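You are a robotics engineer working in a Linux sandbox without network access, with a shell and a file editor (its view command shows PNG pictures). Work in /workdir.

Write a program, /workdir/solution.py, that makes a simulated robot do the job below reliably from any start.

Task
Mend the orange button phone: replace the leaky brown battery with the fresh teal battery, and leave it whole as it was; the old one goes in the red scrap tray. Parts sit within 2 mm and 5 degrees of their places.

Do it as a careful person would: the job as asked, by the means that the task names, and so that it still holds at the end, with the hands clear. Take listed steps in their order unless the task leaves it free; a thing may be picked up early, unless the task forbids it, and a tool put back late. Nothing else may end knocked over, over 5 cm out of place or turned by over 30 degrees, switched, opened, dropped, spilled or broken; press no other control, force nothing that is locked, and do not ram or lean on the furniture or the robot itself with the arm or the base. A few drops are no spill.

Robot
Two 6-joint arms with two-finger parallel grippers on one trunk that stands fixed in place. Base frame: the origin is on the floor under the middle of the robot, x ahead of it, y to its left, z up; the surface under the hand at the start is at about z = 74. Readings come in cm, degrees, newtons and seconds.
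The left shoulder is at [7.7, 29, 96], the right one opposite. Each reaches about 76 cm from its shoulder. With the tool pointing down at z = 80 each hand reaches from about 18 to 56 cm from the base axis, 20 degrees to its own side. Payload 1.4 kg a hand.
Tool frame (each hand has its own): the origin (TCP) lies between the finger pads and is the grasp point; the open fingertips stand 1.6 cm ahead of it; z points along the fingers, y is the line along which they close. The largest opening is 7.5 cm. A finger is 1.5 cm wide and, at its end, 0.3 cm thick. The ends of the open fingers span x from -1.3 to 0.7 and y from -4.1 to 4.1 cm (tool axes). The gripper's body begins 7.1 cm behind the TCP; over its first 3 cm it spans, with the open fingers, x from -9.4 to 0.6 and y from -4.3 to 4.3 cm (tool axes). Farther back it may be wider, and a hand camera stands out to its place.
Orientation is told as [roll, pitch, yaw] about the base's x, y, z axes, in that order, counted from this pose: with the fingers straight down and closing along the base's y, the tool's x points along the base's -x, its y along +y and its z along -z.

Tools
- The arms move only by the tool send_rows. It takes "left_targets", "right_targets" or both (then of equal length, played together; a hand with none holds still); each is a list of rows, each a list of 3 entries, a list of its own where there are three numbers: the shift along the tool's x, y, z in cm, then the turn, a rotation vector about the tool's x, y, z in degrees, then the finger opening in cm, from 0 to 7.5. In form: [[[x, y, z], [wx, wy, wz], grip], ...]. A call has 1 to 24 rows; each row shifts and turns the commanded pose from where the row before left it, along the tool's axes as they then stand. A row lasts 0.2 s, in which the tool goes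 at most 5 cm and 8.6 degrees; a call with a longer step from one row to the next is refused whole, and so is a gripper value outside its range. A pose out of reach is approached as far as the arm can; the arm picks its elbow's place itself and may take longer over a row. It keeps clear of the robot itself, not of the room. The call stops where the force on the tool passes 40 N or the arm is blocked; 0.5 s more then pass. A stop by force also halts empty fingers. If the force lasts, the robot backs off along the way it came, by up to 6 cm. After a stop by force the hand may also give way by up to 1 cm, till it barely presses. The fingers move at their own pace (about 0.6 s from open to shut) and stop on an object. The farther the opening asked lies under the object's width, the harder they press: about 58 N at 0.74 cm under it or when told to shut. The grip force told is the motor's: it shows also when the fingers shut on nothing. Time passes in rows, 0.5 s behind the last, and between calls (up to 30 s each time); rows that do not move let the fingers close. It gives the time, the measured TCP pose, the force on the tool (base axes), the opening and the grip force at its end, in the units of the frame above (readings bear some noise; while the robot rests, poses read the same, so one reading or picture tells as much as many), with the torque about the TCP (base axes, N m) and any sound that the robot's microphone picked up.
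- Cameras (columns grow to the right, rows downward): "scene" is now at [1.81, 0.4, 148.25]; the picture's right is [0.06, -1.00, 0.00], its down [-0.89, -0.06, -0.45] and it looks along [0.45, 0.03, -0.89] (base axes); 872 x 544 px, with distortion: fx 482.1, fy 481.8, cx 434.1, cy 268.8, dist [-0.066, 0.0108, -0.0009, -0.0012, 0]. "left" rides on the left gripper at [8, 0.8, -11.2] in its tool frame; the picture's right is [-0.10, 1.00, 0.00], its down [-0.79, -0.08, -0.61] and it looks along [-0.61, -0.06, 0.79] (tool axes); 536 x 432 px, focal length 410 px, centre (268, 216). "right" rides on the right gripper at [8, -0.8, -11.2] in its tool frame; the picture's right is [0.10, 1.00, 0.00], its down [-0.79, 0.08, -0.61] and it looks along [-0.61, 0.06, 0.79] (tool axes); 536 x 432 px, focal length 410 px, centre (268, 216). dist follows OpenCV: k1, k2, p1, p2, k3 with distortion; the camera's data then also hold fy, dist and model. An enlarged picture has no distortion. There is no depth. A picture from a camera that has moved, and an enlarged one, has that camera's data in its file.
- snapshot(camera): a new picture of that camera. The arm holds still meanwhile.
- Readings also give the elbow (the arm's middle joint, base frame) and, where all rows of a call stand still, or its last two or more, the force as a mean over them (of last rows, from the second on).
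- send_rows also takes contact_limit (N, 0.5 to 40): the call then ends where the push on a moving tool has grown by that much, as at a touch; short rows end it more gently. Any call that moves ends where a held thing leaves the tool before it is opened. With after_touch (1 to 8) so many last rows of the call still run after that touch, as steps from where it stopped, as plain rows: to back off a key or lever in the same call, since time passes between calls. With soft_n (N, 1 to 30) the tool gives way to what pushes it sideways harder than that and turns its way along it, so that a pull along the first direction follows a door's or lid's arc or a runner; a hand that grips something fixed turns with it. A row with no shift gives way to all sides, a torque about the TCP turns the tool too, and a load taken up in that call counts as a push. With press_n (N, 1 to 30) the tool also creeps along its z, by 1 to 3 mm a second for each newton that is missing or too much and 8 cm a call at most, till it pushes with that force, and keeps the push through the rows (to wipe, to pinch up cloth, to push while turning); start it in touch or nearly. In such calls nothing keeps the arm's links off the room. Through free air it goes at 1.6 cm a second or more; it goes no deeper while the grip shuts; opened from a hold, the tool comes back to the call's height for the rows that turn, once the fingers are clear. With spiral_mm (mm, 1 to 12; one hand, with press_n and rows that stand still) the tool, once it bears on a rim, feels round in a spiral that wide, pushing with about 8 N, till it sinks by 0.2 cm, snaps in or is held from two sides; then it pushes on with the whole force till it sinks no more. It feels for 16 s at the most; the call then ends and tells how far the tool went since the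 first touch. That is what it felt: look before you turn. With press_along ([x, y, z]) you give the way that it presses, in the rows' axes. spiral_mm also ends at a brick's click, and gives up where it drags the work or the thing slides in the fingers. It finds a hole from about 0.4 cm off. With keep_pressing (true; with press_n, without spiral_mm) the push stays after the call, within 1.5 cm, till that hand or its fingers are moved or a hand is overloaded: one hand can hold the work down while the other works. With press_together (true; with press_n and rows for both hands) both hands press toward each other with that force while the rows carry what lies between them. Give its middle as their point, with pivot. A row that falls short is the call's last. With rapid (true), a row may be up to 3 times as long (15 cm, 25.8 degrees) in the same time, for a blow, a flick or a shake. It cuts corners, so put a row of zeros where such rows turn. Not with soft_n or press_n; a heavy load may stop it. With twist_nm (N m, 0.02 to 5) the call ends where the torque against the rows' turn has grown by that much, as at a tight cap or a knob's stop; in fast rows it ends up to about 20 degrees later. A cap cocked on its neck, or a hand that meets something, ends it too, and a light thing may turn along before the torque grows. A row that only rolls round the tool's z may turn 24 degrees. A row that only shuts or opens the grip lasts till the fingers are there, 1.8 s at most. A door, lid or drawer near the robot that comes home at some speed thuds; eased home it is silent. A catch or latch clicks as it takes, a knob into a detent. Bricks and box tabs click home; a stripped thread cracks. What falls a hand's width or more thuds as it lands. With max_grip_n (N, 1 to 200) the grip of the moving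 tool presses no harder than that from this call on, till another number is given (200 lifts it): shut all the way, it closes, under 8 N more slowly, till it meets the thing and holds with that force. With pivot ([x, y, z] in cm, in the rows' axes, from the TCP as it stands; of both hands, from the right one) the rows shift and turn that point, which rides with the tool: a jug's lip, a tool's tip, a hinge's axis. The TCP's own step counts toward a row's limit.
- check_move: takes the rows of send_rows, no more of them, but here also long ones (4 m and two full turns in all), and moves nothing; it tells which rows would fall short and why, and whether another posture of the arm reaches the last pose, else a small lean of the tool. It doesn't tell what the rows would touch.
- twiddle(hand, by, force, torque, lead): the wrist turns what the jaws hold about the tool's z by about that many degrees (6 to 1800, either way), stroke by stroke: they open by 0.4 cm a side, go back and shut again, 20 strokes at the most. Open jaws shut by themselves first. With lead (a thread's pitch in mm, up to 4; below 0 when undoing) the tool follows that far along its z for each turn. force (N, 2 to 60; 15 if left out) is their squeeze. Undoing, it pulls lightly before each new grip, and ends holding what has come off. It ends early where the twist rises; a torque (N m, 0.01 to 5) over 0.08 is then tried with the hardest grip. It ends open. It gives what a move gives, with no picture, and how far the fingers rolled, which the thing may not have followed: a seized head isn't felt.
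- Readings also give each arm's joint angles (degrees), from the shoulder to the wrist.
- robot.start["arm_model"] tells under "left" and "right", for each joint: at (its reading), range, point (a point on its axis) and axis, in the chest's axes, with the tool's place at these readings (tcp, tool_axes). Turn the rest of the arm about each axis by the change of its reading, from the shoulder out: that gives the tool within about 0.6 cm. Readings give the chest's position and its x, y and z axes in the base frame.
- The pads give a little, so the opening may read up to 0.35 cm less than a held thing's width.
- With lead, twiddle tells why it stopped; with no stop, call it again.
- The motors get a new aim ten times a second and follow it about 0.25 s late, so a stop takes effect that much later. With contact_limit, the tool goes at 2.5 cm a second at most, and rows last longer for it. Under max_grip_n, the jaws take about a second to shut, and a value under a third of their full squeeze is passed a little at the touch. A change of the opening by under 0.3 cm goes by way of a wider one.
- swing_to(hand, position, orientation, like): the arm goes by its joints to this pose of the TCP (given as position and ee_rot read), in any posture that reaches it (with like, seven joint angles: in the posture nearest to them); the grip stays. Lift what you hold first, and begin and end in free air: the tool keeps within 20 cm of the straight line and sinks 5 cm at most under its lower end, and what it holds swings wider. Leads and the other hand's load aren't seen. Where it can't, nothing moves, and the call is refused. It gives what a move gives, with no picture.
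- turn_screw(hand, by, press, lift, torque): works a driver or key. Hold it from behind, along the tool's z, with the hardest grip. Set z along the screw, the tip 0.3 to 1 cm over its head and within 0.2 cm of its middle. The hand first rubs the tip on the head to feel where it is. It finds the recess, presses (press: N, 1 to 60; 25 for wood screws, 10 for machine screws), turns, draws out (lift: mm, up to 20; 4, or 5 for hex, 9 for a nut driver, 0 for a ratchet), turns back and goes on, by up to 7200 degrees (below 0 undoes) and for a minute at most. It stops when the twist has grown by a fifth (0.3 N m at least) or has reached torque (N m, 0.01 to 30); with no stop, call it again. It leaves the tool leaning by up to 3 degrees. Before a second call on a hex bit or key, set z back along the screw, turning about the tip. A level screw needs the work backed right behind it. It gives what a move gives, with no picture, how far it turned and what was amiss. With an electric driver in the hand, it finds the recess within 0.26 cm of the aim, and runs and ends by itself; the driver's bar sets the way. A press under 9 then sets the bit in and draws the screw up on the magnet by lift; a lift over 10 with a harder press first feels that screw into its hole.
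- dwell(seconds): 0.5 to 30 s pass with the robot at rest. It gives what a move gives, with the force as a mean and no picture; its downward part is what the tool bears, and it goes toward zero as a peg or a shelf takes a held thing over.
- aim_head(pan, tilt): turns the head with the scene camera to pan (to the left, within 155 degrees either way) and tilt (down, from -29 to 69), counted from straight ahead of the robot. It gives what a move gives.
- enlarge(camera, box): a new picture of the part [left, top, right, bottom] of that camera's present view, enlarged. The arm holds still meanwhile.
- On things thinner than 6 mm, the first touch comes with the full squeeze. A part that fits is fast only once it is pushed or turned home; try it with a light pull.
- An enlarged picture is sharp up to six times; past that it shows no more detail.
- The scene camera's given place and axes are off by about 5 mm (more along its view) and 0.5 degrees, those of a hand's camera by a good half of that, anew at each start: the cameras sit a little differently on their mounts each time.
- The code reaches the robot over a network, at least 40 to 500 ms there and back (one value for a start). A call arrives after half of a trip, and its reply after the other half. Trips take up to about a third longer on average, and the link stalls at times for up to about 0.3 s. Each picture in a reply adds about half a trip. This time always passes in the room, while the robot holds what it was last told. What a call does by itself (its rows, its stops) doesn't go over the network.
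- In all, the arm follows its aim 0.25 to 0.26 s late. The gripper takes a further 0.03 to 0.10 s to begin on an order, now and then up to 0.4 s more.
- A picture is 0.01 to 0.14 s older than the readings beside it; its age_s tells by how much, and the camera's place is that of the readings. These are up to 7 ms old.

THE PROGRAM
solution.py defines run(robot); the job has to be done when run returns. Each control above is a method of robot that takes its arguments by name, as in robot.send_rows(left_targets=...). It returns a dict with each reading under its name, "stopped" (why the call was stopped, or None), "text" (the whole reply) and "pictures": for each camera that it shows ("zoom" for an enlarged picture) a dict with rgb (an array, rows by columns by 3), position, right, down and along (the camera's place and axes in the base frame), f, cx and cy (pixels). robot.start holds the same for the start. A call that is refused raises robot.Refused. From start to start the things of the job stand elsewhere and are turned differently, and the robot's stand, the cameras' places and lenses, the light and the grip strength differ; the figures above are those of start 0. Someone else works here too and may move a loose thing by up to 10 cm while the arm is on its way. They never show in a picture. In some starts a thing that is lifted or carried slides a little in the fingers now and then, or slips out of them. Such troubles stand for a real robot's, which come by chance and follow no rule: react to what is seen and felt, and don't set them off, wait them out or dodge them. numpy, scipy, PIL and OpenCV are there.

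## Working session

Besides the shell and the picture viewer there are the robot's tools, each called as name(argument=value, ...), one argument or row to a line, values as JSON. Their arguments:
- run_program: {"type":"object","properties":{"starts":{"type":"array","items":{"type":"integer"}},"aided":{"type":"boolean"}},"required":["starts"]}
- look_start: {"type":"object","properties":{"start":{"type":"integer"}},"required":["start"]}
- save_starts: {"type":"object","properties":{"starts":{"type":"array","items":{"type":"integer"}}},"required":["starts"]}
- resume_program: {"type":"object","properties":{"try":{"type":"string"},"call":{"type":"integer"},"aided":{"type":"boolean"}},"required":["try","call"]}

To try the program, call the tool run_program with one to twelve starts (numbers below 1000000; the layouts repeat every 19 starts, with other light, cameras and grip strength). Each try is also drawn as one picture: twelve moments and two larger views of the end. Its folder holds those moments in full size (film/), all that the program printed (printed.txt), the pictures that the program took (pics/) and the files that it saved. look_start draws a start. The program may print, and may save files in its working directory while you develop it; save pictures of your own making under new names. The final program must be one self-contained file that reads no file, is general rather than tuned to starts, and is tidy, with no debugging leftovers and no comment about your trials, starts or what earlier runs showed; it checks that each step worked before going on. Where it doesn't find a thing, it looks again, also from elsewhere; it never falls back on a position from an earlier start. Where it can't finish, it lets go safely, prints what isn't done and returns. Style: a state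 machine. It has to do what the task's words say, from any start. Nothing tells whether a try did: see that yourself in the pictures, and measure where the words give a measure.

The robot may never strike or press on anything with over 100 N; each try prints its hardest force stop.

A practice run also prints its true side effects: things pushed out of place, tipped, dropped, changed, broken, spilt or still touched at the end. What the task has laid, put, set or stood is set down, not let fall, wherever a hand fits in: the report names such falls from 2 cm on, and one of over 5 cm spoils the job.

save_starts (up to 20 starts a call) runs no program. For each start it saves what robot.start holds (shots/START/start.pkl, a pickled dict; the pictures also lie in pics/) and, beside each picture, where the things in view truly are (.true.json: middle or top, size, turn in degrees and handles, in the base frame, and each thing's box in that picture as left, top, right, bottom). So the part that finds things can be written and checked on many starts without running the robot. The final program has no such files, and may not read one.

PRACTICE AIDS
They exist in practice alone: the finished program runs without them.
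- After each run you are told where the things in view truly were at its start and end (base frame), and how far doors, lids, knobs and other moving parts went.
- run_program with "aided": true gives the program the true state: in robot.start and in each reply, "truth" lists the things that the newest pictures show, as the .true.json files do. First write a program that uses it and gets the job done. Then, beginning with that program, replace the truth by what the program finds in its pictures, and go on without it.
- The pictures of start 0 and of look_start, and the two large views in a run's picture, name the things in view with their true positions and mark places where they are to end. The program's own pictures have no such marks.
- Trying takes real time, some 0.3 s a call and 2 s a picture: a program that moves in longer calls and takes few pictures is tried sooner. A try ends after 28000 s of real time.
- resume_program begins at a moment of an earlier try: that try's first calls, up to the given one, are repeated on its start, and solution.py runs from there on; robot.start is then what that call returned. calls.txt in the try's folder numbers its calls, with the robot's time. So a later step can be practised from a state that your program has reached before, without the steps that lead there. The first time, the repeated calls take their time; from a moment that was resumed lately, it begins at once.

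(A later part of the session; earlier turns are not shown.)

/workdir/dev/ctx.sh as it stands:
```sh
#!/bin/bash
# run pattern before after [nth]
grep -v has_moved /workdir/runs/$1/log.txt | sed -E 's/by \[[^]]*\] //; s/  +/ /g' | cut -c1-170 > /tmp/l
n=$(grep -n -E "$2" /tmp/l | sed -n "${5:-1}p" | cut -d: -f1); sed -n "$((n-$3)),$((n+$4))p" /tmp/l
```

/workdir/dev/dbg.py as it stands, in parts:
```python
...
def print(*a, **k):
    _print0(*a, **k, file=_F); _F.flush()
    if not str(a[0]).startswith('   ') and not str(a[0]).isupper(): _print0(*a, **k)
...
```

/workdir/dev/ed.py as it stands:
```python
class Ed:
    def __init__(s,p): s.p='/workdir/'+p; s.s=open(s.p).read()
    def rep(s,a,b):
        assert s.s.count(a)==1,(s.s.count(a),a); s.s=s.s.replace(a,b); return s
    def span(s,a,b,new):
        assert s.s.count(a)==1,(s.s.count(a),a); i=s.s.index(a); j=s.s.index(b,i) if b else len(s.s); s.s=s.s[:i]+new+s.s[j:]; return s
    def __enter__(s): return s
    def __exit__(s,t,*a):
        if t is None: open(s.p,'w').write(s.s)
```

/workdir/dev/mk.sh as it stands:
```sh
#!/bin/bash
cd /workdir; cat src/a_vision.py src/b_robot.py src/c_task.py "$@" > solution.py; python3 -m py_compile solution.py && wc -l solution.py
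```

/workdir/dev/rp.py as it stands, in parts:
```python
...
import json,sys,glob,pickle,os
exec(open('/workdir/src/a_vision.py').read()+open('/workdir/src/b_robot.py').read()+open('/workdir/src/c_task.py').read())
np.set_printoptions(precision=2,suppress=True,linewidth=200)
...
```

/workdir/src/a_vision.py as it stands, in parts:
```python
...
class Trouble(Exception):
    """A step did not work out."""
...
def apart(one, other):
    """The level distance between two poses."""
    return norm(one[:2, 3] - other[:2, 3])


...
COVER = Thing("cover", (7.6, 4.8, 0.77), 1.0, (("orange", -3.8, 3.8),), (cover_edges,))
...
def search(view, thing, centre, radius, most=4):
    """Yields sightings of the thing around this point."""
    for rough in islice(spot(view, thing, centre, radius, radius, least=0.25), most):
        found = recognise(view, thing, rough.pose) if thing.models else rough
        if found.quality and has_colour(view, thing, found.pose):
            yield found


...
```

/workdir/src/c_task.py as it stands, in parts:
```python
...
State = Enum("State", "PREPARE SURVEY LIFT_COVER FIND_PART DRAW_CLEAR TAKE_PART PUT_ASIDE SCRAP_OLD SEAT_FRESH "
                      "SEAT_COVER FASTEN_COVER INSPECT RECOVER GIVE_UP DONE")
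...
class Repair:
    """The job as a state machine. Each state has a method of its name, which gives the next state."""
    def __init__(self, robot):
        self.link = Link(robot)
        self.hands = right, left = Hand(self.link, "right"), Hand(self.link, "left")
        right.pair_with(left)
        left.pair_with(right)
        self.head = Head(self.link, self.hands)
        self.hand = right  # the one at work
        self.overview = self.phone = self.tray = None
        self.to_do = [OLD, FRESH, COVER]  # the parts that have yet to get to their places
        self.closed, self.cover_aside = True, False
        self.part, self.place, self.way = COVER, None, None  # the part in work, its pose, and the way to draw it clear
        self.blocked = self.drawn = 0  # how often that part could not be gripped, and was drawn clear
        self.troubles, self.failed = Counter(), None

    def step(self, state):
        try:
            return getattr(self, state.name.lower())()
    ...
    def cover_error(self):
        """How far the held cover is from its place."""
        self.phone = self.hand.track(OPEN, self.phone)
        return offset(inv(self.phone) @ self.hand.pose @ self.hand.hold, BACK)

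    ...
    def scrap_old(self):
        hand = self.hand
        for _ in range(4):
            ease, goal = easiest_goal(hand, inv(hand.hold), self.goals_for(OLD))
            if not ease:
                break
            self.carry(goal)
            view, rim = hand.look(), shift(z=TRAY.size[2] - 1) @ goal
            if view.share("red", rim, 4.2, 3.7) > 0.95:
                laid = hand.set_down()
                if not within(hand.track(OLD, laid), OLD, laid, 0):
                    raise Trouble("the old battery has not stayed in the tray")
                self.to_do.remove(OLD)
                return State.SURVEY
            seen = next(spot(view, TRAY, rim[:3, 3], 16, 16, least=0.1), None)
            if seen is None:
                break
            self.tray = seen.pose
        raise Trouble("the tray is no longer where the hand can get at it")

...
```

```bash
cd /workdir && dev/ctx.sh 051_start182 "not seen properly" 50 50 1
```

```text
 TRUE fresh teal battery [41.5, -7.4, 75.6] -28.0 0 [75.3, 75.8]
 R t558 move<go<rise n4 -> [41.75, -6.97, 80.38] [1.3, -0.2, -31.0] F [-0.2, -0.9, -0.3] w 5.8 
 #129 follow open phone q1.00 [ 42.87 -7.55 76.28 1.7 0.06 -30.5 ] track<check_battery<seat_fresh
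 #129 follow fresh battery q1.00 [ 41.59 -6.77 76.03 1.7 -0.14 -30.53] check_battery<seat_fresh<step
 ERR [-0.06 0.01 -0.03 0.05 -0.19 -0.03] check_battery<seat_fresh<step
SURVEY
 R t560 move<go<rise n3 -> [41.78, -6.97, 82.42] [1.2, -0.2, -31.0] F [-0.6, -0.2, -0.4] w 5.8 
 R t563 move<go<park n11 -> [23.73, -33.89, 96.83] [0.4, 0.3, -20.1] F [-0.5, 0.2, -2.0] w 5.8 
 #130 spot scrap tray [(0.76, array([41. , 16.75, 5. ]))]
 #130 leaflet [57.42 -9.9 74. 0.65 30. -2.44]
 #131 spot closed phone [(0.78, array([ 62.5, -21. , -10. ])), (0.66, array([ 34. , -24.75, -25. ])), (0.61, array([ 64. , 0.25, -30. ])), (0.49, array([ 67.25, -22. , -1
 #132 recognise closed phone q0.48 [ 34.2 -25.32 74.15 -6.5 0.39 157.25] find<locate<find_phone
 #132 spot closed phone [(0.68, array([ 33.75, -24.75, -25. ])), (0.33, array([ 38.25, -26.5 , -20. ]))]
 #132 recognise closed phone q0.48 [ 34.21 -25.34 74.1 -6.6 0.39 157.26] search<best_of<find
 #131 spot open phone [(0.81, array([ 42.25, -8. , -25. ]))]
 #133 recognise open phone q0.93 [ 42.71 -8.01 75.86 0.1 -0.27 -27.52] find<locate<find_phone
FIND_PART
 #134 spot cover [(0.97, array([ 35.5 , -25.75, -25. ])), (0.72, array([ 61.5, -21. , -10. ])), (0.61, array([ 66.25, -22. , -10. ])), (0.56, array([62.5, 2.5, 65. ]))]
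 #135 recognise cover q0.97 [ 36.26 -26.28 73.7 -0.26 -1.46 -22.99] find<locate<find_part
TAKE_PART
 R t582 move<go<hover n15 -> [41.4, -7.28, 82.58] [0.1, 0.2, -27.6] F [-4.7, -2.1, -0.5] w 7.33 
 #136 follow open phone q1.00 [ 42.74 -7.52 76.21 1.53 0.22 -30.32] seek<hover<take_part
 #137 follow open phone q1.00 [ 42.74 -7.52 76.21 1.57 0.22 -30.33] track<check_battery<take_part
 #137 follow fresh battery q1.00 [ 41.49 -6.75 75.91 1.55 0.09 -30.37] check_battery<take_part<step
 ERR [-0.02 0.02 -0.09 0.01 -0.13 -0.04] check_battery<take_part<step
 R t586 move<go<hover n8 -> [35.98, -25.74, 81.29] [-0.1, 0.1, -22.8] F [2.3, 0.0, -0.4] w 7.33 
 #138 follow cover q0.95 [ 36.36 -25.84 74.65 1.3 -0.35 -26.2 ] seek<hover<take_part
 R t588 move<nudge<align n9 -> [36.34, -25.8, 76.89] [1.6, -0.1, -26.2] F [-0.3, -0.5, 0.1] w 5.8 
 #139 follow cover q0.99 [ 36.25 -25.89 74.61 1.19 -0.55 -26.27] track<align<straddle
 ERR [-0.05 0.17 0.03 0.32 0.17 0.07] align<straddle<take_part
 R t590 move<nudge<align n4 -> [36.36, -25.97, 75.92] [1.4, -0.4, -26.6] F [0.7, 0.1, 0.3] w 5.8 
 #140 follow cover q0.99 [ 36.23 -25.9 74.64 1.05 -0.65 -26.31] track<align<straddle
 ERR [ 0.05 0.02 0.13 0.24 -0.02 -0.28] align<straddle<take_part
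 R t592 move<nudge<align n3 -> [36.2, -25.93, 75.65] [1.0, -0.2, -25.9] F [-0.8, 0.3, -0.5] w 5.8 
 #141 follow cover q0.99 [ 36.21 -25.79 74.59 0.98 -0.6 -25.98] track<align<straddle
 ERR [-0.04 -0.11 -0.09 -0.08 0.16 0.08] align<straddle<take_part
 R t594 relax<straddle<take_part n1 -> [36.23, -26.02, 75.73] [1.0, -0.1, -26.1] F [-1.2, 0.6, -1.5] w 5.8 
 R t596 jaws<clasp<take_part n6 -> [36.23, -25.95, 75.7] [1.1, -0.1, -26.1] F [-0.5, -0.3, 0.6] w 4.74 
 TRUE orange battery cover [36.0, -26.0, 74.4] -23.0 0 [74.0, 74.8]
 #142 follow cover q0.98 [ 36.17 -25.89 74.64 1.03 -0.58 -26.15] look<clasp<take_part
SEAT_COVER
 R t598 move<go<carry n7 -> [36.22, -25.95, 79.26] [1.1, -0.2, -26.1] F [0.2, -0.3, -1.2] w 4.74 
 TRUE orange battery cover [36.0, -26.0, 77.9] -23.0 0 [77.5, 78.3]
 #143 follow cover q1.00 [ 36.17 -25.9 78.19 1.05 -0.58 -26.19] look<carry<carry
 R t602 move<go<carry n14 -> [40.52, -6.22, 79.44] [1.5, 0.8, -30.1] F [-2.6, -1.5, 0.4] w 4.7 
 TRUE orange battery cover [40.5, -6.8, 77.3] -27.0 6 [76.5, 78.1]
 TRUE orange battery cover [40.5, -6.8, 77.2] -27.0 8 [76.3, 78.1]
 #144 follow cover q0.64 [ 40.39 -6.07 78.24 1.39 0.16 -30.59] look<carry<carry
 TRUE orange battery cover [40.9, -5.5, 75.8] -19.0 16 [74.6, 76.9]
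 #145 follow cover q0.19 [ 40.54 -6.03 77.73 0.07 -5.62 -30.18] look<track<carry_to_phone
 trouble: the cover is not seen properly in the fingers
RECOVER
PUT_ASIDE
 R t607 move<go<carry n4 -> [40.5, -6.11, 79.45] [1.6, 0.9, -30.3] F [0.7, 0.3, -0.4] w 0.0 stopped in row 1 (right hand): the held thing left the tool; 
 trouble: the cover left the fingers
RECOVER
 R t608 jaws<recover<step n3 -> [40.5, -6.13, 79.45] [1.5, 0.9, -30.3] F [-0.7, 0.3, 0.1] w 0.62 
SURVEY
 R t610 move<go<rise n4 -> [40.36, -6.35, 82.02] [1.1, 1.1, -30.4] F [-1.6, -0.8, -0.9] w 0.62 
 R t613 move<go<park n11 -> [24.14, -34.03, 96.81] [0.0, -0.2, -19.8] F [-0.6, -0.5, 1.0] w 0.62 
 #146 spot scrap tray [(0.76, array([41. , 16.75, 5. ]))]
 #146 leaflet [ 57.49 -10. 74. 0.52 30. -1.95]
 #147 spot closed phone [(0.78, array([ 62.5, -21. , -10. ])), (0.69, array([ 42.5, -7. , -35. ])), (0.62, array([ 64. , 0.25, -30. ])), (0.49, array([ 67.25, -22. , -10.
 #148 recognise closed phone q0.67 [ 42.47 -7.91 76.08 -1.62 -2.19 -27.92] find<locate<find_phone
 #148 spot closed phone [(0.63, array([ 42.75, -7.25, -35. ])), (0.5, array([ 38.75, -4.5 , -25. ]))]
 #148 recognise closed phone q0.68 [ 42.47 -7.91 76.08 -1.62 -2.18 -27.92] search<best_of<find
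 #149 recognise closed phone q0.34 [ 39.97 -4.92 74.32 0.35 1.92 -19.85] find<locate<find_phone
 #149 spot closed phone [(0.61, array([ 39. , -4.75, -20. ])), (0.42, array([ 43. , -7.5, -40. ]))]
 #149 recognise closed phone q0.41 [ 40.97 -5.37 74.66 2.8 -6.43 159.92] search<best_of<find
 #147 spot open phone []
 #150 spot closed phone [(0.77, array([ 62.5 , -21.25, -10. ])), (0.69, array([ 42.5 , -7.25, -35. ])), (0.62, array([ 64., 0., -30.])), (0.5, array([ 38.25, -5. , -15. ]
 #151 recognise closed phone q0.71 [ 42.6 -8.09 75.83 -1.61 -2.63 -27.89] find<locate<find_phone
 #151 spot closed phone [(0.63, array([ 42.75, -7.5 , -35. ])), (0.52, array([ 38.75, -4.75, -20. ]))]
 #151 recognise closed phone q0.69 [ 42.6 -8.1 75.84 -1.54 -2.46 -27.87] search<best_of<find
FIND_PART
 #152 spot cover [(0.81, array([ 41. , -5.5, -20. ])), (0.72, array([ 61.75, -21. , -5. ])), (0.6, array([ 66.5, -22. , -10. ])), (0.58, array([ 45. , -8.5, -45. ]))]
 #153 recognise cover q0.98 [ 40.96 -5.32 75.67 -14.13 4.14 -19.55] find<locate<find_part
TAKE_PART
 R t640 move<go<hover n15 -> [41.3, -5.05, 81.42] [-15.3, -22.0, -13.7] F [-3.2, -1.6, -0.6] w 7.3 
 #154 follow cover q0.98 [ 40.91 -4.53 76.27 -12.38 4.76 -22.11] seek<hover<take_part
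 R t642 move<nudge<align n7 -> [41.15, -3.95, 78.78] [-14.4, -22.2, -16.1] F [-0.6, -0.3, 1.0] w 5.8 
 #155 follow cover q0.96 [ 40.8 -4.52 76.21 -12.15 4.56 -22.2 ] track<align<straddle
 ERR [ 0.19 0.07 0.25 -0.6 -0.09 0.39] align<straddle<take_part
 R t644 move<nudge<align n4 -> [40.97, -4.15, 77.55] [-13.5, -22.3, -17.0] F [1.4, 0.9, -0.3] w 5.8 
 #156 follow cover q0.94 [ 40.9 -4.72 76.25 -11.96 4.45 -22.39] track<align<straddle
 ERR [-0.02 0.26 0.08 0.04 0.06 0.05] align<straddle<take_part
 R t646 move<nudge<align n3 -> [40.86, -4.44, 77.42] [-13.8, -22.2, -17.0] F [0.6, 1.9, -0.1] w 5.8 
 #157 follow cover q0.95 [ 40.93 -4.78 76.25 -11.93 4.41 -22.54] track<align<straddle
 ERR [-0.06 0.03 -0.11 -0.28 0.18 0.1 ] align<straddle<take_part
 R t648 move<nudge<align n3 -> [40.91, -4.45, 77.54] [-13.4, -22.5, -17.1] F [2.6, 2.1, 0.0] w 5.8 
 #158 follow cover q0.95 [ 40.95 -4.76 76.27 -11.87 4.42 -22.47] track<align<straddle
 ERR [-0.03 -0.01 -0.02 0.05 -0.1 0.03] align<straddle<take_part
 R t649 relax<straddle<take_part n1 -> [40.73, -4.43, 77.38] [-13.5, -22.4, -16.9] F [0.4, 0.1, -0.9] w 5.8 
 R t652 jaws<clasp<take_part n6 -> [40.77, -4.41, 77.45] [-13.5, -22.4, -16.9] F [-1.7, -1.4, -0.7] w 4.73 
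 TRUE fresh teal battery [41.5, -7.4, 75.6] -27.0 0 [75.3, 75.8]
 TRUE orange battery cover [40.9, -5.5, 75.8] -20.0 15 [74.7, 76.9]
 #159 follow cover q0.93 [ 40.82 -4.71 76.31 -11.62 4.08 -22.72] look<clasp<take_part
FASTEN_COVER
 #160 follow cover q0.93 [ 40.82 -4.71 76.31 -11.5 4.06 -22.76] look<track<cover_error
 #160 follow open phone q0.94 [ 42.71 -7.48 75.99 0.5 -0.53 -30.41] track<cover_error<fasten_cover
 ERR [ -1.23 1.44 0.33 -12.68 1.31 7.57] cover_error<fasten_cover<step
```

```bash
cd /workdir && dev/ctx.sh 051_start182 "not seen properly" 98 75 2
```

```text
 R t652 jaws<clasp<take_part n6 -> [40.77, -4.41, 77.45] [-13.5, -22.4, -16.9] F [-1.7, -1.4, -0.7] w 4.73 
 TRUE fresh teal battery [41.5, -7.4, 75.6] -27.0 0 [75.3, 75.8]
 TRUE orange battery cover [40.9, -5.5, 75.8] -20.0 15 [74.7, 76.9]
 #159 follow cover q0.93 [ 40.82 -4.71 76.31 -11.62 4.08 -22.72] look<clasp<take_part
FASTEN_COVER
 #160 follow cover q0.93 [ 40.82 -4.71 76.31 -11.5 4.06 -22.76] look<track<cover_error
 #160 follow open phone q0.94 [ 42.71 -7.48 75.99 0.5 -0.53 -30.41] track<cover_error<fasten_cover
 ERR [ -1.23 1.44 0.33 -12.68 1.31 7.57] cover_error<fasten_cover<step
 R t654 move<nudge<fasten_cover n5 -> [41.22, -5.74, 77.98] [1.5, -25.3, -30.1] F [-0.4, 1.4, 2.8] w 4.73 
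 TRUE orange button phone [42.9, -8.7, 75.3] -29.0 0 [74.6, 76.1]
 TRUE fresh teal battery [41.7, -8.1, 75.6] -29.0 0 [75.3, 75.9]
 TRUE orange battery cover [41.3, -6.4, 76.2] -27.0 1 [75.7, 76.6]
 #161 follow cover q0.80 [ 41.43 -5.84 76.8 1.97 -0.29 -29.92] look<track<cover_error
 #161 follow open phone q0.83 [ 43.12 -8.26 76.11 1.31 -0.53 -31.9 ] track<cover_error<fasten_cover
 ERR [-0.91 1.19 0.67 0.56 0.43 1.97] cover_error<fasten_cover<step
 R t657 move<nudge<fasten_cover n5 -> [41.99, -6.79, 77.86] [2.5, -26.4, -32.5] F [-1.9, 2.0, 6.4] w 4.73 
 TRUE orange button phone [43.7, -9.8, 75.3] -31.0 0 [74.6, 76.1]
 TRUE fresh teal battery [42.4, -9.1, 75.6] -31.0 0 [75.3, 75.8]
 TRUE orange battery cover [42.1, -7.4, 76.2] -29.0 1 [75.8, 76.6]
 #162 follow cover q0.82 [ 42.24 -6.9 76.7 2.78 -0.21 -31.79] look<track<cover_error
 #162 follow open phone q0.96 [ 43.76 -9.3 76.07 2.17 -0.24 -33.8 ] track<cover_error<fasten_cover
 ERR [-0.8 1.17 0.56 0.57 0.24 2. ] cover_error<fasten_cover<step
 R t659 move<nudge<fasten_cover n5 -> [42.55, -7.72, 77.69] [3.6, -27.5, -34.7] F [-1.0, 3.0, 10.3] w 4.73 
 TRUE orange button phone [44.2, -10.7, 75.3] -33.0 0 [74.6, 76.1]
 TRUE fresh teal battery [42.9, -9.9, 75.6] -33.0 0 [75.3, 75.9]
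 TRUE orange battery cover [42.7, -8.3, 76.1] -31.0 2 [75.7, 76.6]
 #163 follow cover q0.76 [ 42.85 -7.85 76.57 3.24 -0.03 -33.5 ] look<track<cover_error
 #163 follow open phone q1.00 [ 44.26 -10.26 76.02 2.77 -0.21 -35.43] track<cover_error<fasten_cover
 ERR [-0.75 1.17 0.46 0.38 0.36 1.93] cover_error<fasten_cover<step
 R t661 move<nudge<fasten_cover n4 -> [43.0, -8.8, 77.7] [4.5, -28.6, -37.4] F [0.9, 2.3, 8.5] w 4.73 
 TRUE orange button phone [44.6, -11.7, 75.3] -35.0 0 [74.6, 76.1]
 TRUE fresh teal battery [43.4, -11.0, 75.6] -35.0 0 [75.3, 75.8]
 TRUE orange battery cover [43.2, -9.3, 76.2] -33.0 1 [75.7, 76.6]
 R t664 press<fasten_cover<step n12 -> [43.02, -8.82, 77.69] [4.4, -28.7, -37.4] F [-0.8, 3.1, 10.6] w 4.73 
 TRUE orange button phone [44.6, -11.8, 75.3] -35.0 0 [74.6, 76.1]
 TRUE orange battery cover [43.2, -9.4, 76.2] -33.0 1 [75.7, 76.6]
 TRUE blue repair pad [39.9, -10.7, 74.6] -16.0 0 [74.0, 75.3]
 R t666 move<lift_off<fasten_cover n3 -> [42.95, -8.94, 77.74] [4.2, -28.7, -37.4] F [0.4, 0.6, 4.8] w 4.73 
 TRUE orange button phone [44.6, -11.8, 75.3] -34.0 0 [74.6, 76.1]
 TRUE fresh teal battery [43.4, -11.1, 75.6] -34.0 0 [75.3, 75.8]
 TRUE orange battery cover [43.2, -9.5, 76.2] -33.0 2 [75.7, 76.6]
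 R t667 move<lift_off<fasten_cover n3 -> [42.15, -9.99, 77.68] [0.8, -28.0, -36.2] F [0.0, 1.1, 1.7] w 4.73 
 TRUE orange button phone [43.6, -13.0, 75.3] -33.0 0 [74.6, 76.1]
 TRUE fresh teal battery [42.4, -12.2, 75.6] -34.0 0 [75.3, 75.9]
 TRUE orange battery cover [42.2, -10.6, 76.1] -34.0 5 [75.5, 76.7]
 R t669 move<lift_off<fasten_cover n3 -> [41.22, -10.69, 77.83] [-2.0, -27.1, -35.0] F [2.0, 2.0, -2.1] w 4.73 
 TRUE orange button phone [43.2, -13.3, 75.3] -35.0 0 [74.6, 76.1]
 TRUE fresh teal battery [42.0, -12.5, 75.6] -35.0 0 [75.3, 75.8]
 TRUE orange battery cover [41.2, -11.4, 76.2] -34.0 7 [75.4, 77.0]
 R t670 move<lift_off<fasten_cover n3 -> [41.25, -10.78, 78.84] [-1.9, -27.1, -35.2] F [-0.6, -0.4, -0.4] w 4.73 
 TRUE orange battery cover [41.3, -11.5, 77.2] -34.0 7 [76.4, 78.0]
 #164 follow cover q0.70 [ 41.49 -11. 77.74 -1.85 2.82 -36.74] look<track<cover_error
 #164 follow open phone q0.15 [ 44.47 -10.35 76.06 2.74 -0.22 -35.3 ] track<cover_error<fasten_cover
 #164 follow open phone q0.53 [ 43.69 -12.49 76.25 3.23 -0.48 -38.28] seek<track<cover_error
 ERR [-0.87 0.39 1.49 -5.84 1.55 1.45] cover_error<fasten_cover<step
 #165 follow cover q0.85 [ 41.49 -10.99 77.75 -2.39 3.14 -36.74] look<track<cover_error
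 #165 follow open phone q1.00 [ 43.38 -12.88 76.21 3.26 -0.58 -38.27] track<cover_error<fasten_cover
 ERR [-0.87 0.4 1.5 -6.45 1.68 1.45] cover_error<fasten_cover<step
 R t673 move<nudge<fasten_cover n5 -> [41.76, -11.21, 77.89] [6.0, -28.4, -40.4] F [0.3, 2.0, 4.7] w 4.73 
 TRUE orange button phone [43.3, -13.4, 75.3] -35.0 0 [74.6, 76.1]
 TRUE fresh teal battery [42.0, -12.6, 75.6] -35.0 0 [75.3, 75.8]
 TRUE orange battery cover [41.8, -11.8, 76.2] -35.0 0 [75.8, 76.6]
 TRUE orange battery cover [41.9, -11.8, 76.2] -35.0 0 [75.9, 76.6]
 #166 follow cover q0.77 [ 42.07 -11.33 76.83 3.76 -0.58 -38.07] look<track<cover_error
 #166 follow open phone q0.99 [ 43.47 -12.97 76.21 3.32 -0.43 -38.34] track<cover_error<fasten_cover
 ERR [-0.33 0.46 0.56 0.46 0.01 0.26] cover_error<fasten_cover<step
 R t675 move<nudge<fasten_cover n4 -> [42.09, -11.39, 77.83] [6.6, -28.8, -40.5] F [-0.5, 1.8, 7.4] w 4.73 
 TRUE orange button phone [43.6, -13.5, 75.3] -35.0 0 [74.6, 76.1]
 TRUE fresh teal battery [42.3, -12.7, 75.6] -35.0 0 [75.3, 75.8]
 TRUE orange battery cover [42.2, -11.9, 76.2] -35.0 0 [75.8, 76.6]
 TRUE fresh teal battery [42.4, -12.7, 75.6] -35.0 0 [75.3, 75.8]
 #167 follow cover q0.78 [ 42.41 -11.5 76.77 4.11 -0.74 -37.84] look<track<cover_error
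 #167 follow open phone q0.99 [ 43.72 -13.12 76.16 3.39 -0.33 -38.29] track<cover_error<fasten_cover
 ERR [-0.23 0.49 0.56 0.79 -0.13 0.45] cover_error<fasten_cover<step
 R t677 move<nudge<fasten_cover n4 -> [42.42, -11.55, 77.79] [6.9, -29.1, -40.7] F [-2.4, -0.5, 7.0] w 4.73 
 TRUE orange button phone [43.8, -13.6, 75.3] -36.0 0 [74.6, 76.1]
 TRUE fresh teal battery [42.6, -12.8, 75.6] -36.0 0 [75.3, 75.8]
 TRUE orange battery cover [42.6, -12.1, 76.2] -35.0 1 [75.8, 76.7]
 R t680 press<fasten_cover<step n12 -> [42.84, -11.48, 77.33] [7.4, -30.0, -41.0] F [-5.4, 0.9, 17.5] w 4.72 
 TRUE orange button phone [44.1, -13.5, 75.3] -35.0 0 [74.6, 76.1]
 TRUE fresh teal battery [42.9, -12.7, 75.6] -35.0 0 [75.3, 75.9]
 TRUE orange battery cover [43.0, -12.0, 76.1] -35.0 3 [75.6, 76.6]
 R t682 move<lift_off<fasten_cover n4 -> [42.93, -11.49, 77.5] [7.6, -30.0, -41.2] F [-2.4, 0.8, 7.1] w 4.72 
 TRUE orange button phone [44.2, -13.5, 75.3] -35.0 0 [74.6, 76.1]
 TRUE fresh teal battery [43.0, -12.7, 75.6] -35.0 0 [75.3, 75.8]
 TRUE orange battery cover [43.1, -12.0, 76.1] -35.0 3 [75.6, 76.6]
 R t683 move<lift_off<fasten_cover n3 -> [42.83, -11.66, 77.57] [7.2, -29.7, -41.4] F [-0.6, -0.1, 2.6] w 4.72 
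 TRUE orange button phone [44.1, -13.7, 75.3] -36.0 0 [74.6, 76.1]
 TRUE fresh teal battery [42.9, -12.9, 75.6] -36.0 0 [75.3, 75.9]
 TRUE orange battery cover [43.0, -12.2, 76.1] -36.0 4 [75.6, 76.7]
 R t685 move<lift_off<fasten_cover n3 -> [42.04, -12.22, 77.61] [4.6, -28.9, -40.2] F [1.5, 2.4, 0.2] w 4.72 
 TRUE orange button phone [43.4, -14.3, 75.3] -39.0 0 [74.6, 76.1]
 TRUE fresh teal battery [42.2, -13.5, 75.6] -39.0 0 [75.3, 75.9]
 TRUE orange battery cover [42.1, -12.9, 76.1] -36.0 6 [75.4, 76.8]
 R t686 move<lift_off<fasten_cover n3 -> [41.79, -12.42, 78.44] [4.2, -28.6, -40.2] F [0.0, 0.8, -0.1] w 4.72 
 TRUE fresh teal battery [42.2, -13.5, 75.6] -39.0 0 [75.3, 75.8]
 TRUE orange battery cover [41.8, -13.0, 77.0] -36.0 6 [76.2, 77.7]
 #168 follow cover q0.50 [ 42.09 -12.59 77.43 2.44 1.55 -38.87] look<track<cover_error
 trouble: the cover is not seen properly in the fingers
RECOVER
 R t688 move<lower<set_down n3 -> [41.76, -12.32, 78.01] [4.5, -28.3, -40.3] F [-0.1, 0.4, 0.1] w 4.72 
 TRUE orange battery cover [41.8, -12.9, 76.6] -36.0 6 [75.8, 77.3]
 R t690 move<lower<set_down n2 -> [41.68, -12.41, 77.51] [4.4, -28.2, -40.2] F [-0.1, 0.3, 0.1] w 4.72 
 TRUE orange button phone [43.4, -14.3, 75.3] -38.0 0 [74.6, 76.1]
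 TRUE fresh teal battery [42.2, -13.5, 75.6] -38.0 0 [75.3, 75.8]
 TRUE orange battery cover [41.8, -13.0, 76.1] -36.0 6 [75.3, 76.8]
 R t691 move<lower<set_down n2 -> [41.87, -12.31, 77.32] [4.9, -28.4, -40.5] F [-1.1, 0.8, 3.0] w 4.72 
 TRUE orange button phone [43.6, -14.2, 75.3] -37.0 0 [74.6, 76.1]
 TRUE fresh teal battery [42.4, -13.4, 75.6] -37.0 0 [75.3, 75.9]
 TRUE orange battery cover [41.9, -12.9, 75.9] -36.0 6 [75.2, 76.7]
 R t692 move<lower<set_down n2 -> [42.05, -12.25, 77.24] [5.3, -28.6, -40.7] F [-2.1, -0.5, 4.2] w 4.72 
 TRUE orange button phone [43.7, -14.2, 75.3] -37.0 0 [74.6, 76.1]
 TRUE fresh teal battery [42.6, -13.3, 75.6] -37.0 0 [75.3, 75.8]
 TRUE orange battery cover [42.1, -12.8, 75.8] -36.0 5 [75.2, 76.5]
 R t693 move<lower<set_down n2 -> [42.15, -12.23, 77.15] [5.1, -28.8, -40.7] F [-2.9, -0.4, 7.6] w 4.72 
 TRUE orange button phone [43.8, -14.2, 75.3] -37.0 0 [74.6, 76.1]
 TRUE orange battery cover [42.3, -12.8, 75.8] -36.0 5 [75.2, 76.4]
 R t694 move<lower<set_down n3 -> [42.16, -12.23, 77.27] [5.2, -28.9, -40.7] F [0.2, 0.5, 1.7] w 4.72 
 TRUE fresh teal battery [42.7, -13.3, 75.6] -37.0 0 [75.3, 75.8]
 R t696 jaws<release<set_down n4 -> [42.21, -12.22, 77.28] [5.3, -28.9, -40.7] F [-0.5, -0.2, 0.9] w 5.86 
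 TRUE orange button phone [43.6, -14.5, 75.3] -35.0 0 [74.6, 76.1]
 TRUE fresh teal battery [42.3, -13.7, 75.6] -35.0 0 [75.3, 75.8]
 TRUE orange battery cover [42.1, -13.2, 75.8] -37.0 1 [75.4, 76.3]
 R t698 move<go<rise n6 -> [41.75, -12.46, 81.42] [3.8, -28.4, -40.0] F [-0.7, 0.6, -1.1] w 5.86 
 R t699 move<go<rise n2 -> [42.17, -12.18, 82.27] [5.3, -28.6, -40.7] F [0.1, -0.1, -1.0] w 5.86 
SURVEY
 R t702 move<go<park n10 -> [23.78, -33.89, 96.66] [0.6, 0.3, -20.2] F [0.6, 0.2, -0.3] w 5.86 
 #169 spot scrap tray [(0.76, array([41. , 16.75, 5. ]))]
 #169 leaflet [ 57.49 -10. 74. 0.52 30. -1.95]
 #170 spot closed phone [(0.9, array([ 43. , -14.25, -35. ])), (0.77, array([ 62.5, -21. , -10. ])), (0.61, array([ 64. , 0.25, -30. ])), (0.49, array([ 67.25, -22. , -10
 #171 recognise closed phone q0.90 [ 43.77 -14.28 75.42 -4.12 -1.39 -37.66] find<locate<find_phone
 #171 spot closed phone [(0.94, array([ 43.25, -14.25, -35. ])), (0.31, array([ 39.5 , -11.25, -40. ])), (0.31, array([ 47.25, -17. , -35. ]))]
 #171 recognise closed phone q0.90 [ 43.77 -14.28 75.42 -4.12 -1.39 -37.66] search<best_of<find
FIND_PART
 #172 spot cover [(0.79, array([ 42.25, -13.25, -35. ])), (0.72, array([ 61.75, -21. , -5. ])), (0.63, array([ 46. , -16.25, -40. ])), (0.6, array([ 66.5, -22. , -10. ]))
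 #173 recognise cover q0.97 [ 42.37 -13.2 75.33 -3.94 -3.18 -37.29] find<locate<find_part
TAKE_PART
 R t716 move<go<hover n13 -> [42.73, -13.47, 81.41] [0.3, -0.2, -36.9] F [-3.3, -1.5, 0.5] w 7.33 
 #174 follow cover q0.91 [ 42.25 -12.77 76.41 -0.14 1.21 -39.35] seek<hover<take_part
 R t719 move<nudge<align n7 -> [42.43, -12.48, 78.88] [-0.3, -1.7, -39.8] F [-0.2, 0.4, 0.4] w 5.87 
 #175 follow cover q0.91 [ 42.19 -12.64 76.3 -0.58 -1.09 -39.54] track<align<straddle
 ERR [ 0.03 0.27 0.32 -0.14 -0.5 -0.26] align<straddle<take_part
 R t721 move<nudge<align n3 -> [42.28, -12.71, 78.47] [-0.3, -1.4, -39.7] F [2.7, 1.4, 0.0] w 5.87 
 #176 follow cover q0.91 [ 42.34 -12.81 76.38 -0.41 -0.98 -39.8 ] track<align<straddle
 ERR [-0.18 0.04 -0.16 -0.25 -0.36 0.1 ] align<straddle<take_part
 R t723 move<nudge<align n4 -> [42.26, -12.8, 77.54] [-0.2, -0.8, -39.6] F [-1.3, -0.8, 0.0] w 5.87 
 #177 follow cover q0.87 [ 42.23 -12.87 76.27 -0.21 -0.67 -39.75] track<align<straddle
 ERR [-0.11 0.07 0.12 -0.23 -0.11 0.15] align<straddle<take_part
 R t725 move<nudge<align n3 -> [42.24, -12.83, 77.44] [-0.4, -0.8, -39.6] F [-1.3, 0.5, -0.2] w 5.87 
 #178 follow cover q0.88 [ 42.24 -12.83 76.28 -0.27 -0.64 -39.74] track<align<straddle
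 ERR [-0.08 0. 0.01 -0.36 -0.13 0.13] align<straddle<take_part
 R t726 relax<straddle<take_part n1 -> [42.33, -12.8, 77.5] [-0.1, -0.7, -39.6] F [0.7, 0.2, -0.2] w 5.87 
 R t729 jaws<clasp<take_part n6 -> [42.4, -12.77, 77.49] [0.1, -0.8, -39.7] F [0.2, -0.4, -0.1] w 4.73 
 TRUE orange button phone [43.6, -14.4, 75.3] -35.0 0 [74.6, 76.1]
 TRUE orange battery cover [42.2, -13.1, 75.8] -37.0 2 [75.3, 76.3]
 #179 follow cover q0.88 [ 42.34 -12.71 76.28 -0.07 0.19 -39.99] look<clasp<take_part
FASTEN_COVER
 #180 follow cover q0.88 [ 42.34 -12.71 76.28 -0.11 0.28 -40.04] look<track<cover_error
 #180 follow open phone q1.00 [ 43.79 -14.1 76.12 0.53 0.02 -38.73] track<cover_error<fasten_cover
 ERR [-0.21 0.18 0.15 -0.68 0.04 -1.31] cover_error<fasten_cover<step
 R t732 move<nudge<fasten_cover n3 -> [42.48, -12.99, 77.47] [1.0, -0.8, -38.5] F [0.8, -0.4, 0.8] w 4.73 
 TRUE orange button phone [43.7, -14.3, 75.3] -36.0 0 [74.6, 76.1]
 TRUE orange battery cover [42.2, -13.2, 75.8] -36.0 1 [75.4, 76.2]
 #181 follow cover q0.72 [ 42.43 -12.91 76.25 0.81 0.12 -38.82] look<track<cover_error
 #181 follow open phone q1.00 [ 43.85 -14.06 76.11 1.02 0.09 -39.59] track<cover_error<fasten_cover
 ERR [-0.03 -0.02 0.12 -0.21 -0.04 0.78] cover_error<fasten_cover<step
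 R t733 move<nudge<fasten_cover n3 -> [42.51, -12.96, 77.34] [1.2, -0.7, -39.0] F [1.0, -1.2, 2.9] w 4.73 ['heard: snap']
 TRUE orange button phone [43.7, -14.3, 75.4] -37.0 1 [74.6, 76.1]
 TRUE orange battery cover [42.2, -13.2, 75.7] -36.0 1 [75.3, 76.1]
 R t735 jaws<release<fasten_cover n4 -> [42.41, -13.03, 77.25] [0.9, -0.7, -39.0] F [0.8, 0.2, 0.5] w 5.84 
 TRUE orange button phone [43.7, -14.3, 75.3] -37.0 0 [74.6, 76.1]
 TRUE orange battery cover [42.2, -13.2, 75.7] -36.0 0 [75.3, 76.1]
 R t737 move<go<rise n4 -> [42.4, -13.11, 79.89] [0.6, -0.4, -39.3] F [0.3, 0.7, -1.1] w 5.84 
SURVEY
```

```bash
cd /workdir && cat > dev/t70.py <<'E'
import glob,re,sys,numpy as np
rows=[]
for f in sorted(glob.glob('runs/04[0-9]_*/log.txt')+glob.glob('runs/05*/log.txt')):
    L=open(f).read().split('\n'); prev=None; st=None; k=0
    for l in L:
        if re.match(r'^[A-Z_]+$',l): prev,st,k=st,l,0
        m=re.search(r'ERR \[(.*)\] cover_error<fasten_cover',l)
        if m:
            e=np.array(m.group(1).split(),float); rows.append((f.split('/')[1],prev,k,e)); k+=1
E=np.array([r[3] for r in rows if r[1]=='SEAT_COVER'])
print(len(E)); np.set_printoptions(precision=2,suppress=True)
for p in (1,50,99): print(p,np.percentile(E,p,axis=0))
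for r in rows:
    e=r[3]
    if r[1]!='SEAT_COVER' or abs(e[1])>0.25 or abs(e[0])>0.55 or abs(e[3:]).max()>3: print(r)
E
python3 dev/t70.py
```

```text
203
1 [-0.4  -0.05 -0.02 -0.52 -2.1  -0.48]
50 [-0.02  0.    0.09  0.05 -0.12  0.02]
99 [0.05 0.14 0.87 0.51 1.19 0.56]
('050_start169', 'SEAT_COVER', 7, array([ 0.  ,  0.03,  0.31,  0.11, -7.08,  0.02]))
('051_start176', 'SEAT_COVER', 4, array([-0.65,  0.1 ,  0.88, -0.52,  0.95, -1.14]))
('051_start182', 'TAKE_PART', 0, array([ -1.23,   1.44,   0.33, -12.68,   1.31,   7.57]))
('051_start182', 'TAKE_PART', 1, array([-0.91,  1.19,  0.67,  0.56,  0.43,  1.97]))
('051_start182', 'TAKE_PART', 2, array([-0.8 ,  1.17,  0.56,  0.57,  0.24,  2.  ]))
('051_start182', 'TAKE_PART', 3, array([-0.75,  1.17,  0.46,  0.38,  0.36,  1.93]))
('051_start182', 'TAKE_PART', 4, array([-0.87,  0.39,  1.49, -5.84,  1.55,  1.45]))
('051_start182', 'TAKE_PART', 5, array([-0.87,  0.4 ,  1.5 , -6.45,  1.68,  1.45]))
('051_start182', 'TAKE_PART', 6, array([-0.33,  0.46,  0.56,  0.46,  0.01,  0.26]))
('051_start182', 'TAKE_PART', 7, array([-0.23,  0.49,  0.56,  0.79, -0.13,  0.45]))
('051_start182', 'TAKE_PART', 0, array([-0.21,  0.18,  0.15, -0.68,  0.04, -1.31]))
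('051_start182', 'TAKE_PART', 1, array([-0.03, -0.02,  0.12, -0.21, -0.04,  0.78]))
('051_start184', 'TAKE_PART', 0, array([-0.85,  0.16,  0.07, -1.65, -0.25,  0.94]))
('051_start184', 'TAKE_PART', 1, array([-0.59,  0.08,  0.09, -0.88, -0.27, -0.01]))
('051_start184', 'TAKE_PART', 2, array([-0.34, -0.03,  0.08, -0.23,  0.65, -0.12]))
```

```bash
cd /workdir && cp -r src v/src_bak6 && python3 - <<'E'
import sys; sys.path.insert(0,'dev')
from ed import Ed
with Ed('src/c_task.py') as e:
    e.rep("""                self.blocked = self.drawn = 0
                return State.FASTEN_COVER if part is COVER and self.closed else following
""","""                self.blocked = self.drawn = 0
                if part is COVER and self.closed:
                    return State.FASTEN_COVER if abs(self.cover_error()[1]) < 0.35 else State.PUT_ASIDE
                return following
""")
    e.rep("""        hand = self.hand
        for force in (0, 0, 0, 8, 0, 0, 16):
            if self.link.catch == "snap":
                break
            self.cover_error()
""","""        hand, start = self.hand, self.phone
        for force in (0, 0, 0, 8, 0, 0, 16):
            if self.link.catch == "snap":
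                break
            self.cover_error()
            if apart(self.phone, start) > 1.2:
                raise Trouble("the phone slides along with the cover")
""")
E
cat dev/rp.py dev/mkrep.py; grep -n "" runs/051_start182/calls.txt | sed -n 330,400p | cut -c1-120
```

```text
"""replay helpers"""
import json,sys,glob,pickle,os
exec(open('/workdir/src/a_vision.py').read()+open('/workdir/src/b_robot.py').read()+open('/workdir/src/c_task.py').read())
np.set_printoptions(precision=2,suppress=True,linewidth=200)
THINGS={t.name:t for t in (CLOSED,OPEN,COVER,OLD,FRESH,TRAY)}
def files(run): return sorted((f for f in glob.glob(run+'/pics/*.png') if not os.path.basename(f).startswith('000')),key=lambda f:int(os.path.basename(f).split('_')[0]))
def log(run): return pickle.load(open(run+'/log.pkl','rb'))
def view_of(run,e):
    p=dict(e['meta']); p['rgb']=cv2.imread(files(run)[e['n']-1])[:,:,::-1]; v=View(p,e['cam'])
    v.hidden=np.unpackbits(e['hidden'])[:v.hidden.size].reshape(v.hidden.shape); return v
def overlay(v,thing,pose,k=3,crop=True):
    im=cv2.resize(np.ascontiguousarray((v.rgb*np.where(v.hidden,.6,1)[...,None])[:,:,::-1].astype('u1')),None,fx=k,fy=k,interpolation=cv2.INTER_CUBIC)
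    edges=thing.models[0](place(inv(pose),v.pose[:3,3])); found,normals,seen,met=trace(v,edges,pose,2)
    px=v.project(place(pose,edges[:,:3])); ok=met&(abs(((px-found)*normals).sum(1))<1)
    for p,s,o in zip(px,seen,ok): cv2.circle(im,tuple(int(x) for x in (p+.5)*k),1,(0,255,0) if o else (0,0,255) if s else (128,128,128),-1)
    if crop:
        c=(px.min(0)+px.max(0))/2*k; r=max((px.max(0)-px.min(0)).max()/2*k+25,60)
        im=cv2.getRectSubPix(im,(int(2*r),int(2*r)),tuple(map(float,c))); im=cv2.resize(im,(500,500))
    return im
def sheet(ims,cols=3,out='/workdir/v/m.jpg'):
    while len(ims)%cols: ims.append(ims[0]*0)
    cv2.imwrite(out,np.vstack([np.hstack(ims[i:i+cols]) for i in range(0,len(ims),cols)]))
exec(open('/workdir/dev/rp.py').read())
class FakeRobot:
    def __init__(s,start): s.start=start
def repair_for(start=2000):
    return Repair(FakeRobot(pickle.load(open('/workdir/shots/%d/start.pkl'%start,'rb'))))
330:330 582.3 s send_rows
331:331 582.6 s snapshot
332:332 583.0 s snapshot
333:333 585.5 s send_rows
334:334 585.8 s snapshot
335:335 588.4 s send_rows
336:336 588.7 s snapshot
337:337 590.4 s send_rows
338:338 590.6 s snapshot
339:339 592.1 s send_rows
340:340 592.4 s snapshot
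341:341 593.5 s send_rows
342:342 596.0 s send_rows
343:343 596.2 s snapshot
344:344 598.5 s send_rows
345:345 598.8 s snapshot
346:346 602.5 s send_rows
347:347 602.7 s snapshot
348:348 604.9 s snapshot
349:349 607.0 s send_rows
350:350 608.5 s send_rows
351:351 610.1 s send_rows
352:352 613.1 s send_rows
353:353 614.4 s aim_head
354:354 614.6 s snapshot
355:355 616.5 s aim_head
356:356 616.7 s snapshot
357:357 617.8 s enlarge
358:358 620.7 s enlarge
359:359 627.7 s aim_head
360:360 627.9 s snapshot
361:361 628.9 s enlarge
362:362 633.0 s aim_head
363:363 633.2 s snapshot
364:364 634.1 s enlarge
365:365 639.7 s send_rows
366:366 639.9 s snapshot
367:367 642.2 s send_rows
368:368 642.5 s snapshot
369:369 644.1 s send_rows
370:370 644.4 s snapshot
371:371 645.8 s send_rows
372:372 646.1 s snapshot
373:373 647.6 s send_rows
374:374 647.8 s snapshot
375:375 649.0 s send_rows
376:376 651.6 s send_rows
377:377 651.8 s snapshot
378:378 652.3 s snapshot
379:379 654.2 s send_rows
380:380 654.6 s snapshot
381:381 656.7 s send_rows
382:382 657.0 s snapshot
383:383 659.1 s send_rows
384:384 659.4 s snapshot
385:385 661.4 s send_rows
386:386 664.5 s send_rows
387:387 665.9 s send_rows
388:388 667.2 s send_rows
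389:389 668.6 s send_rows
390:390 669.9 s send_rows
391:391 670.1 s snapshot
392:392 670.9 s snapshot
393:393 672.9 s send_rows
394:394 673.1 s snapshot
395:395 674.9 s send_rows
396:396 675.3 s snapshot
397:397 677.0 s send_rows
398:398 680.2 s send_rows
399:399 681.8 s send_rows
400:400 683.2 s send_rows
```

```bash
cd /workdir && ls dev | tr '\n' ' '; cat > dev/res_cover.py <<'E'

_init1 = Repair.__init__
def _init(self, robot):
    _init1(self, robot); self.to_do = [COVER]; self.link.catch = "pop"
Repair.__init__ = _init
E
dev/mk.sh dev/dbg.py dev/res_cover.py
```

```text
bundle.py ctx.sh dbg.py e1.py e12.py e13.py e14.py e15.py e16.py e17.py e18.py e19.py e2.py e20.py e21.py e3.py e4.py e40.py e41.py e5.py e6.py e7.py e8.py e9.py ed.py fing1.py fing2.py kin0.py last.sh lib0.py lib1.py lib2.py mk.sh mkrep.py mont.py ov.py p1.py p2.py rel.py rp.py rs.py sab.py sum.py t1.py t10.py t11.py t12.py t13.py t14.py t15.py t16.py t17.py t18.py t19.py t2.py t20.py t21.py t22.py t23.py t24.py t25.py t26.py t27.py t28.py t29.py t3.py t30.py t31.py t32.py t33.py t34.py t35.py t36.py t37.py t38.py t39.py t4.py t40.py t41.py t42.py t43.py t44.py t45.py t46.py t47.py t48.py t49.py t5.py t50.py t51.py t52.py t53.py t54.py t55.py t56.py t57.py t58.py t59.py t6.py t60.py t61.py t62.py t63.py t64.py t7.py t70.py t8.py t9.py vis0.py yaw.py 1471 solution.py
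```

resume_program(
  try="051_start182",
  call=352,
  aided=true,
)

```text
start 182: the program ran to its end; ended at 737 s after 78 calls; force stops 0; side effects: none; picture: runs/052_start182/film.png
truly, at the start (base frame, cm): orange button phone middle [42.0, -8.7, 75.3], turned -114.0 degrees; fresh teal battery middle [41.6, -16.2, 75.6], turned -105.0 degrees; orange battery cover middle [40.4, -8.0, 75.7], turned -114.0 degrees; scrap top [40.6, 16.3, 74.4], turned -84.0 degrees; blue repair pad middle [40.3, -9.5, 74.6], turned -105.0 degrees; red scrap tray middle [40.6, 16.3, 75.5], turned -84.0 degrees; battery leaflet middle [66.7, -10.3, 87.3], turned -92.0 degrees
truly, at the end (base frame, cm): orange button phone middle [41.7, -8.7, 75.3], turned -118.0 degrees; fresh teal battery middle [43.1, -14.7, 74.9], turned -133.0 degrees; orange battery cover middle [23.7, -33.8, 74.4], turned -107.0 degrees; leaky brown battery middle [41.3, 16.8, 74.7], turned -87.0 degrees; scrap top [40.6, 16.3, 74.4], turned -84.0 degrees; red scrap tray middle [40.6, 16.3, 75.5], turned -84.0 degrees; blue repair pad middle [39.7, -10.7, 74.6], turned -106.0 degrees
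  trouble: no hand can take the cover to its place
  trouble: no hand can take the cover to its place
  trouble: no hand can take the cover to its place
  trouble: no hand can take the cover to its place
  trouble: no hand can take the cover to its place
  trouble: no hand can take the cover to its place
  trouble: no hand can take the cover to its place
  trouble: no hand can take the cover to its place
Not done: the cover is not in its place
pictures 50
```

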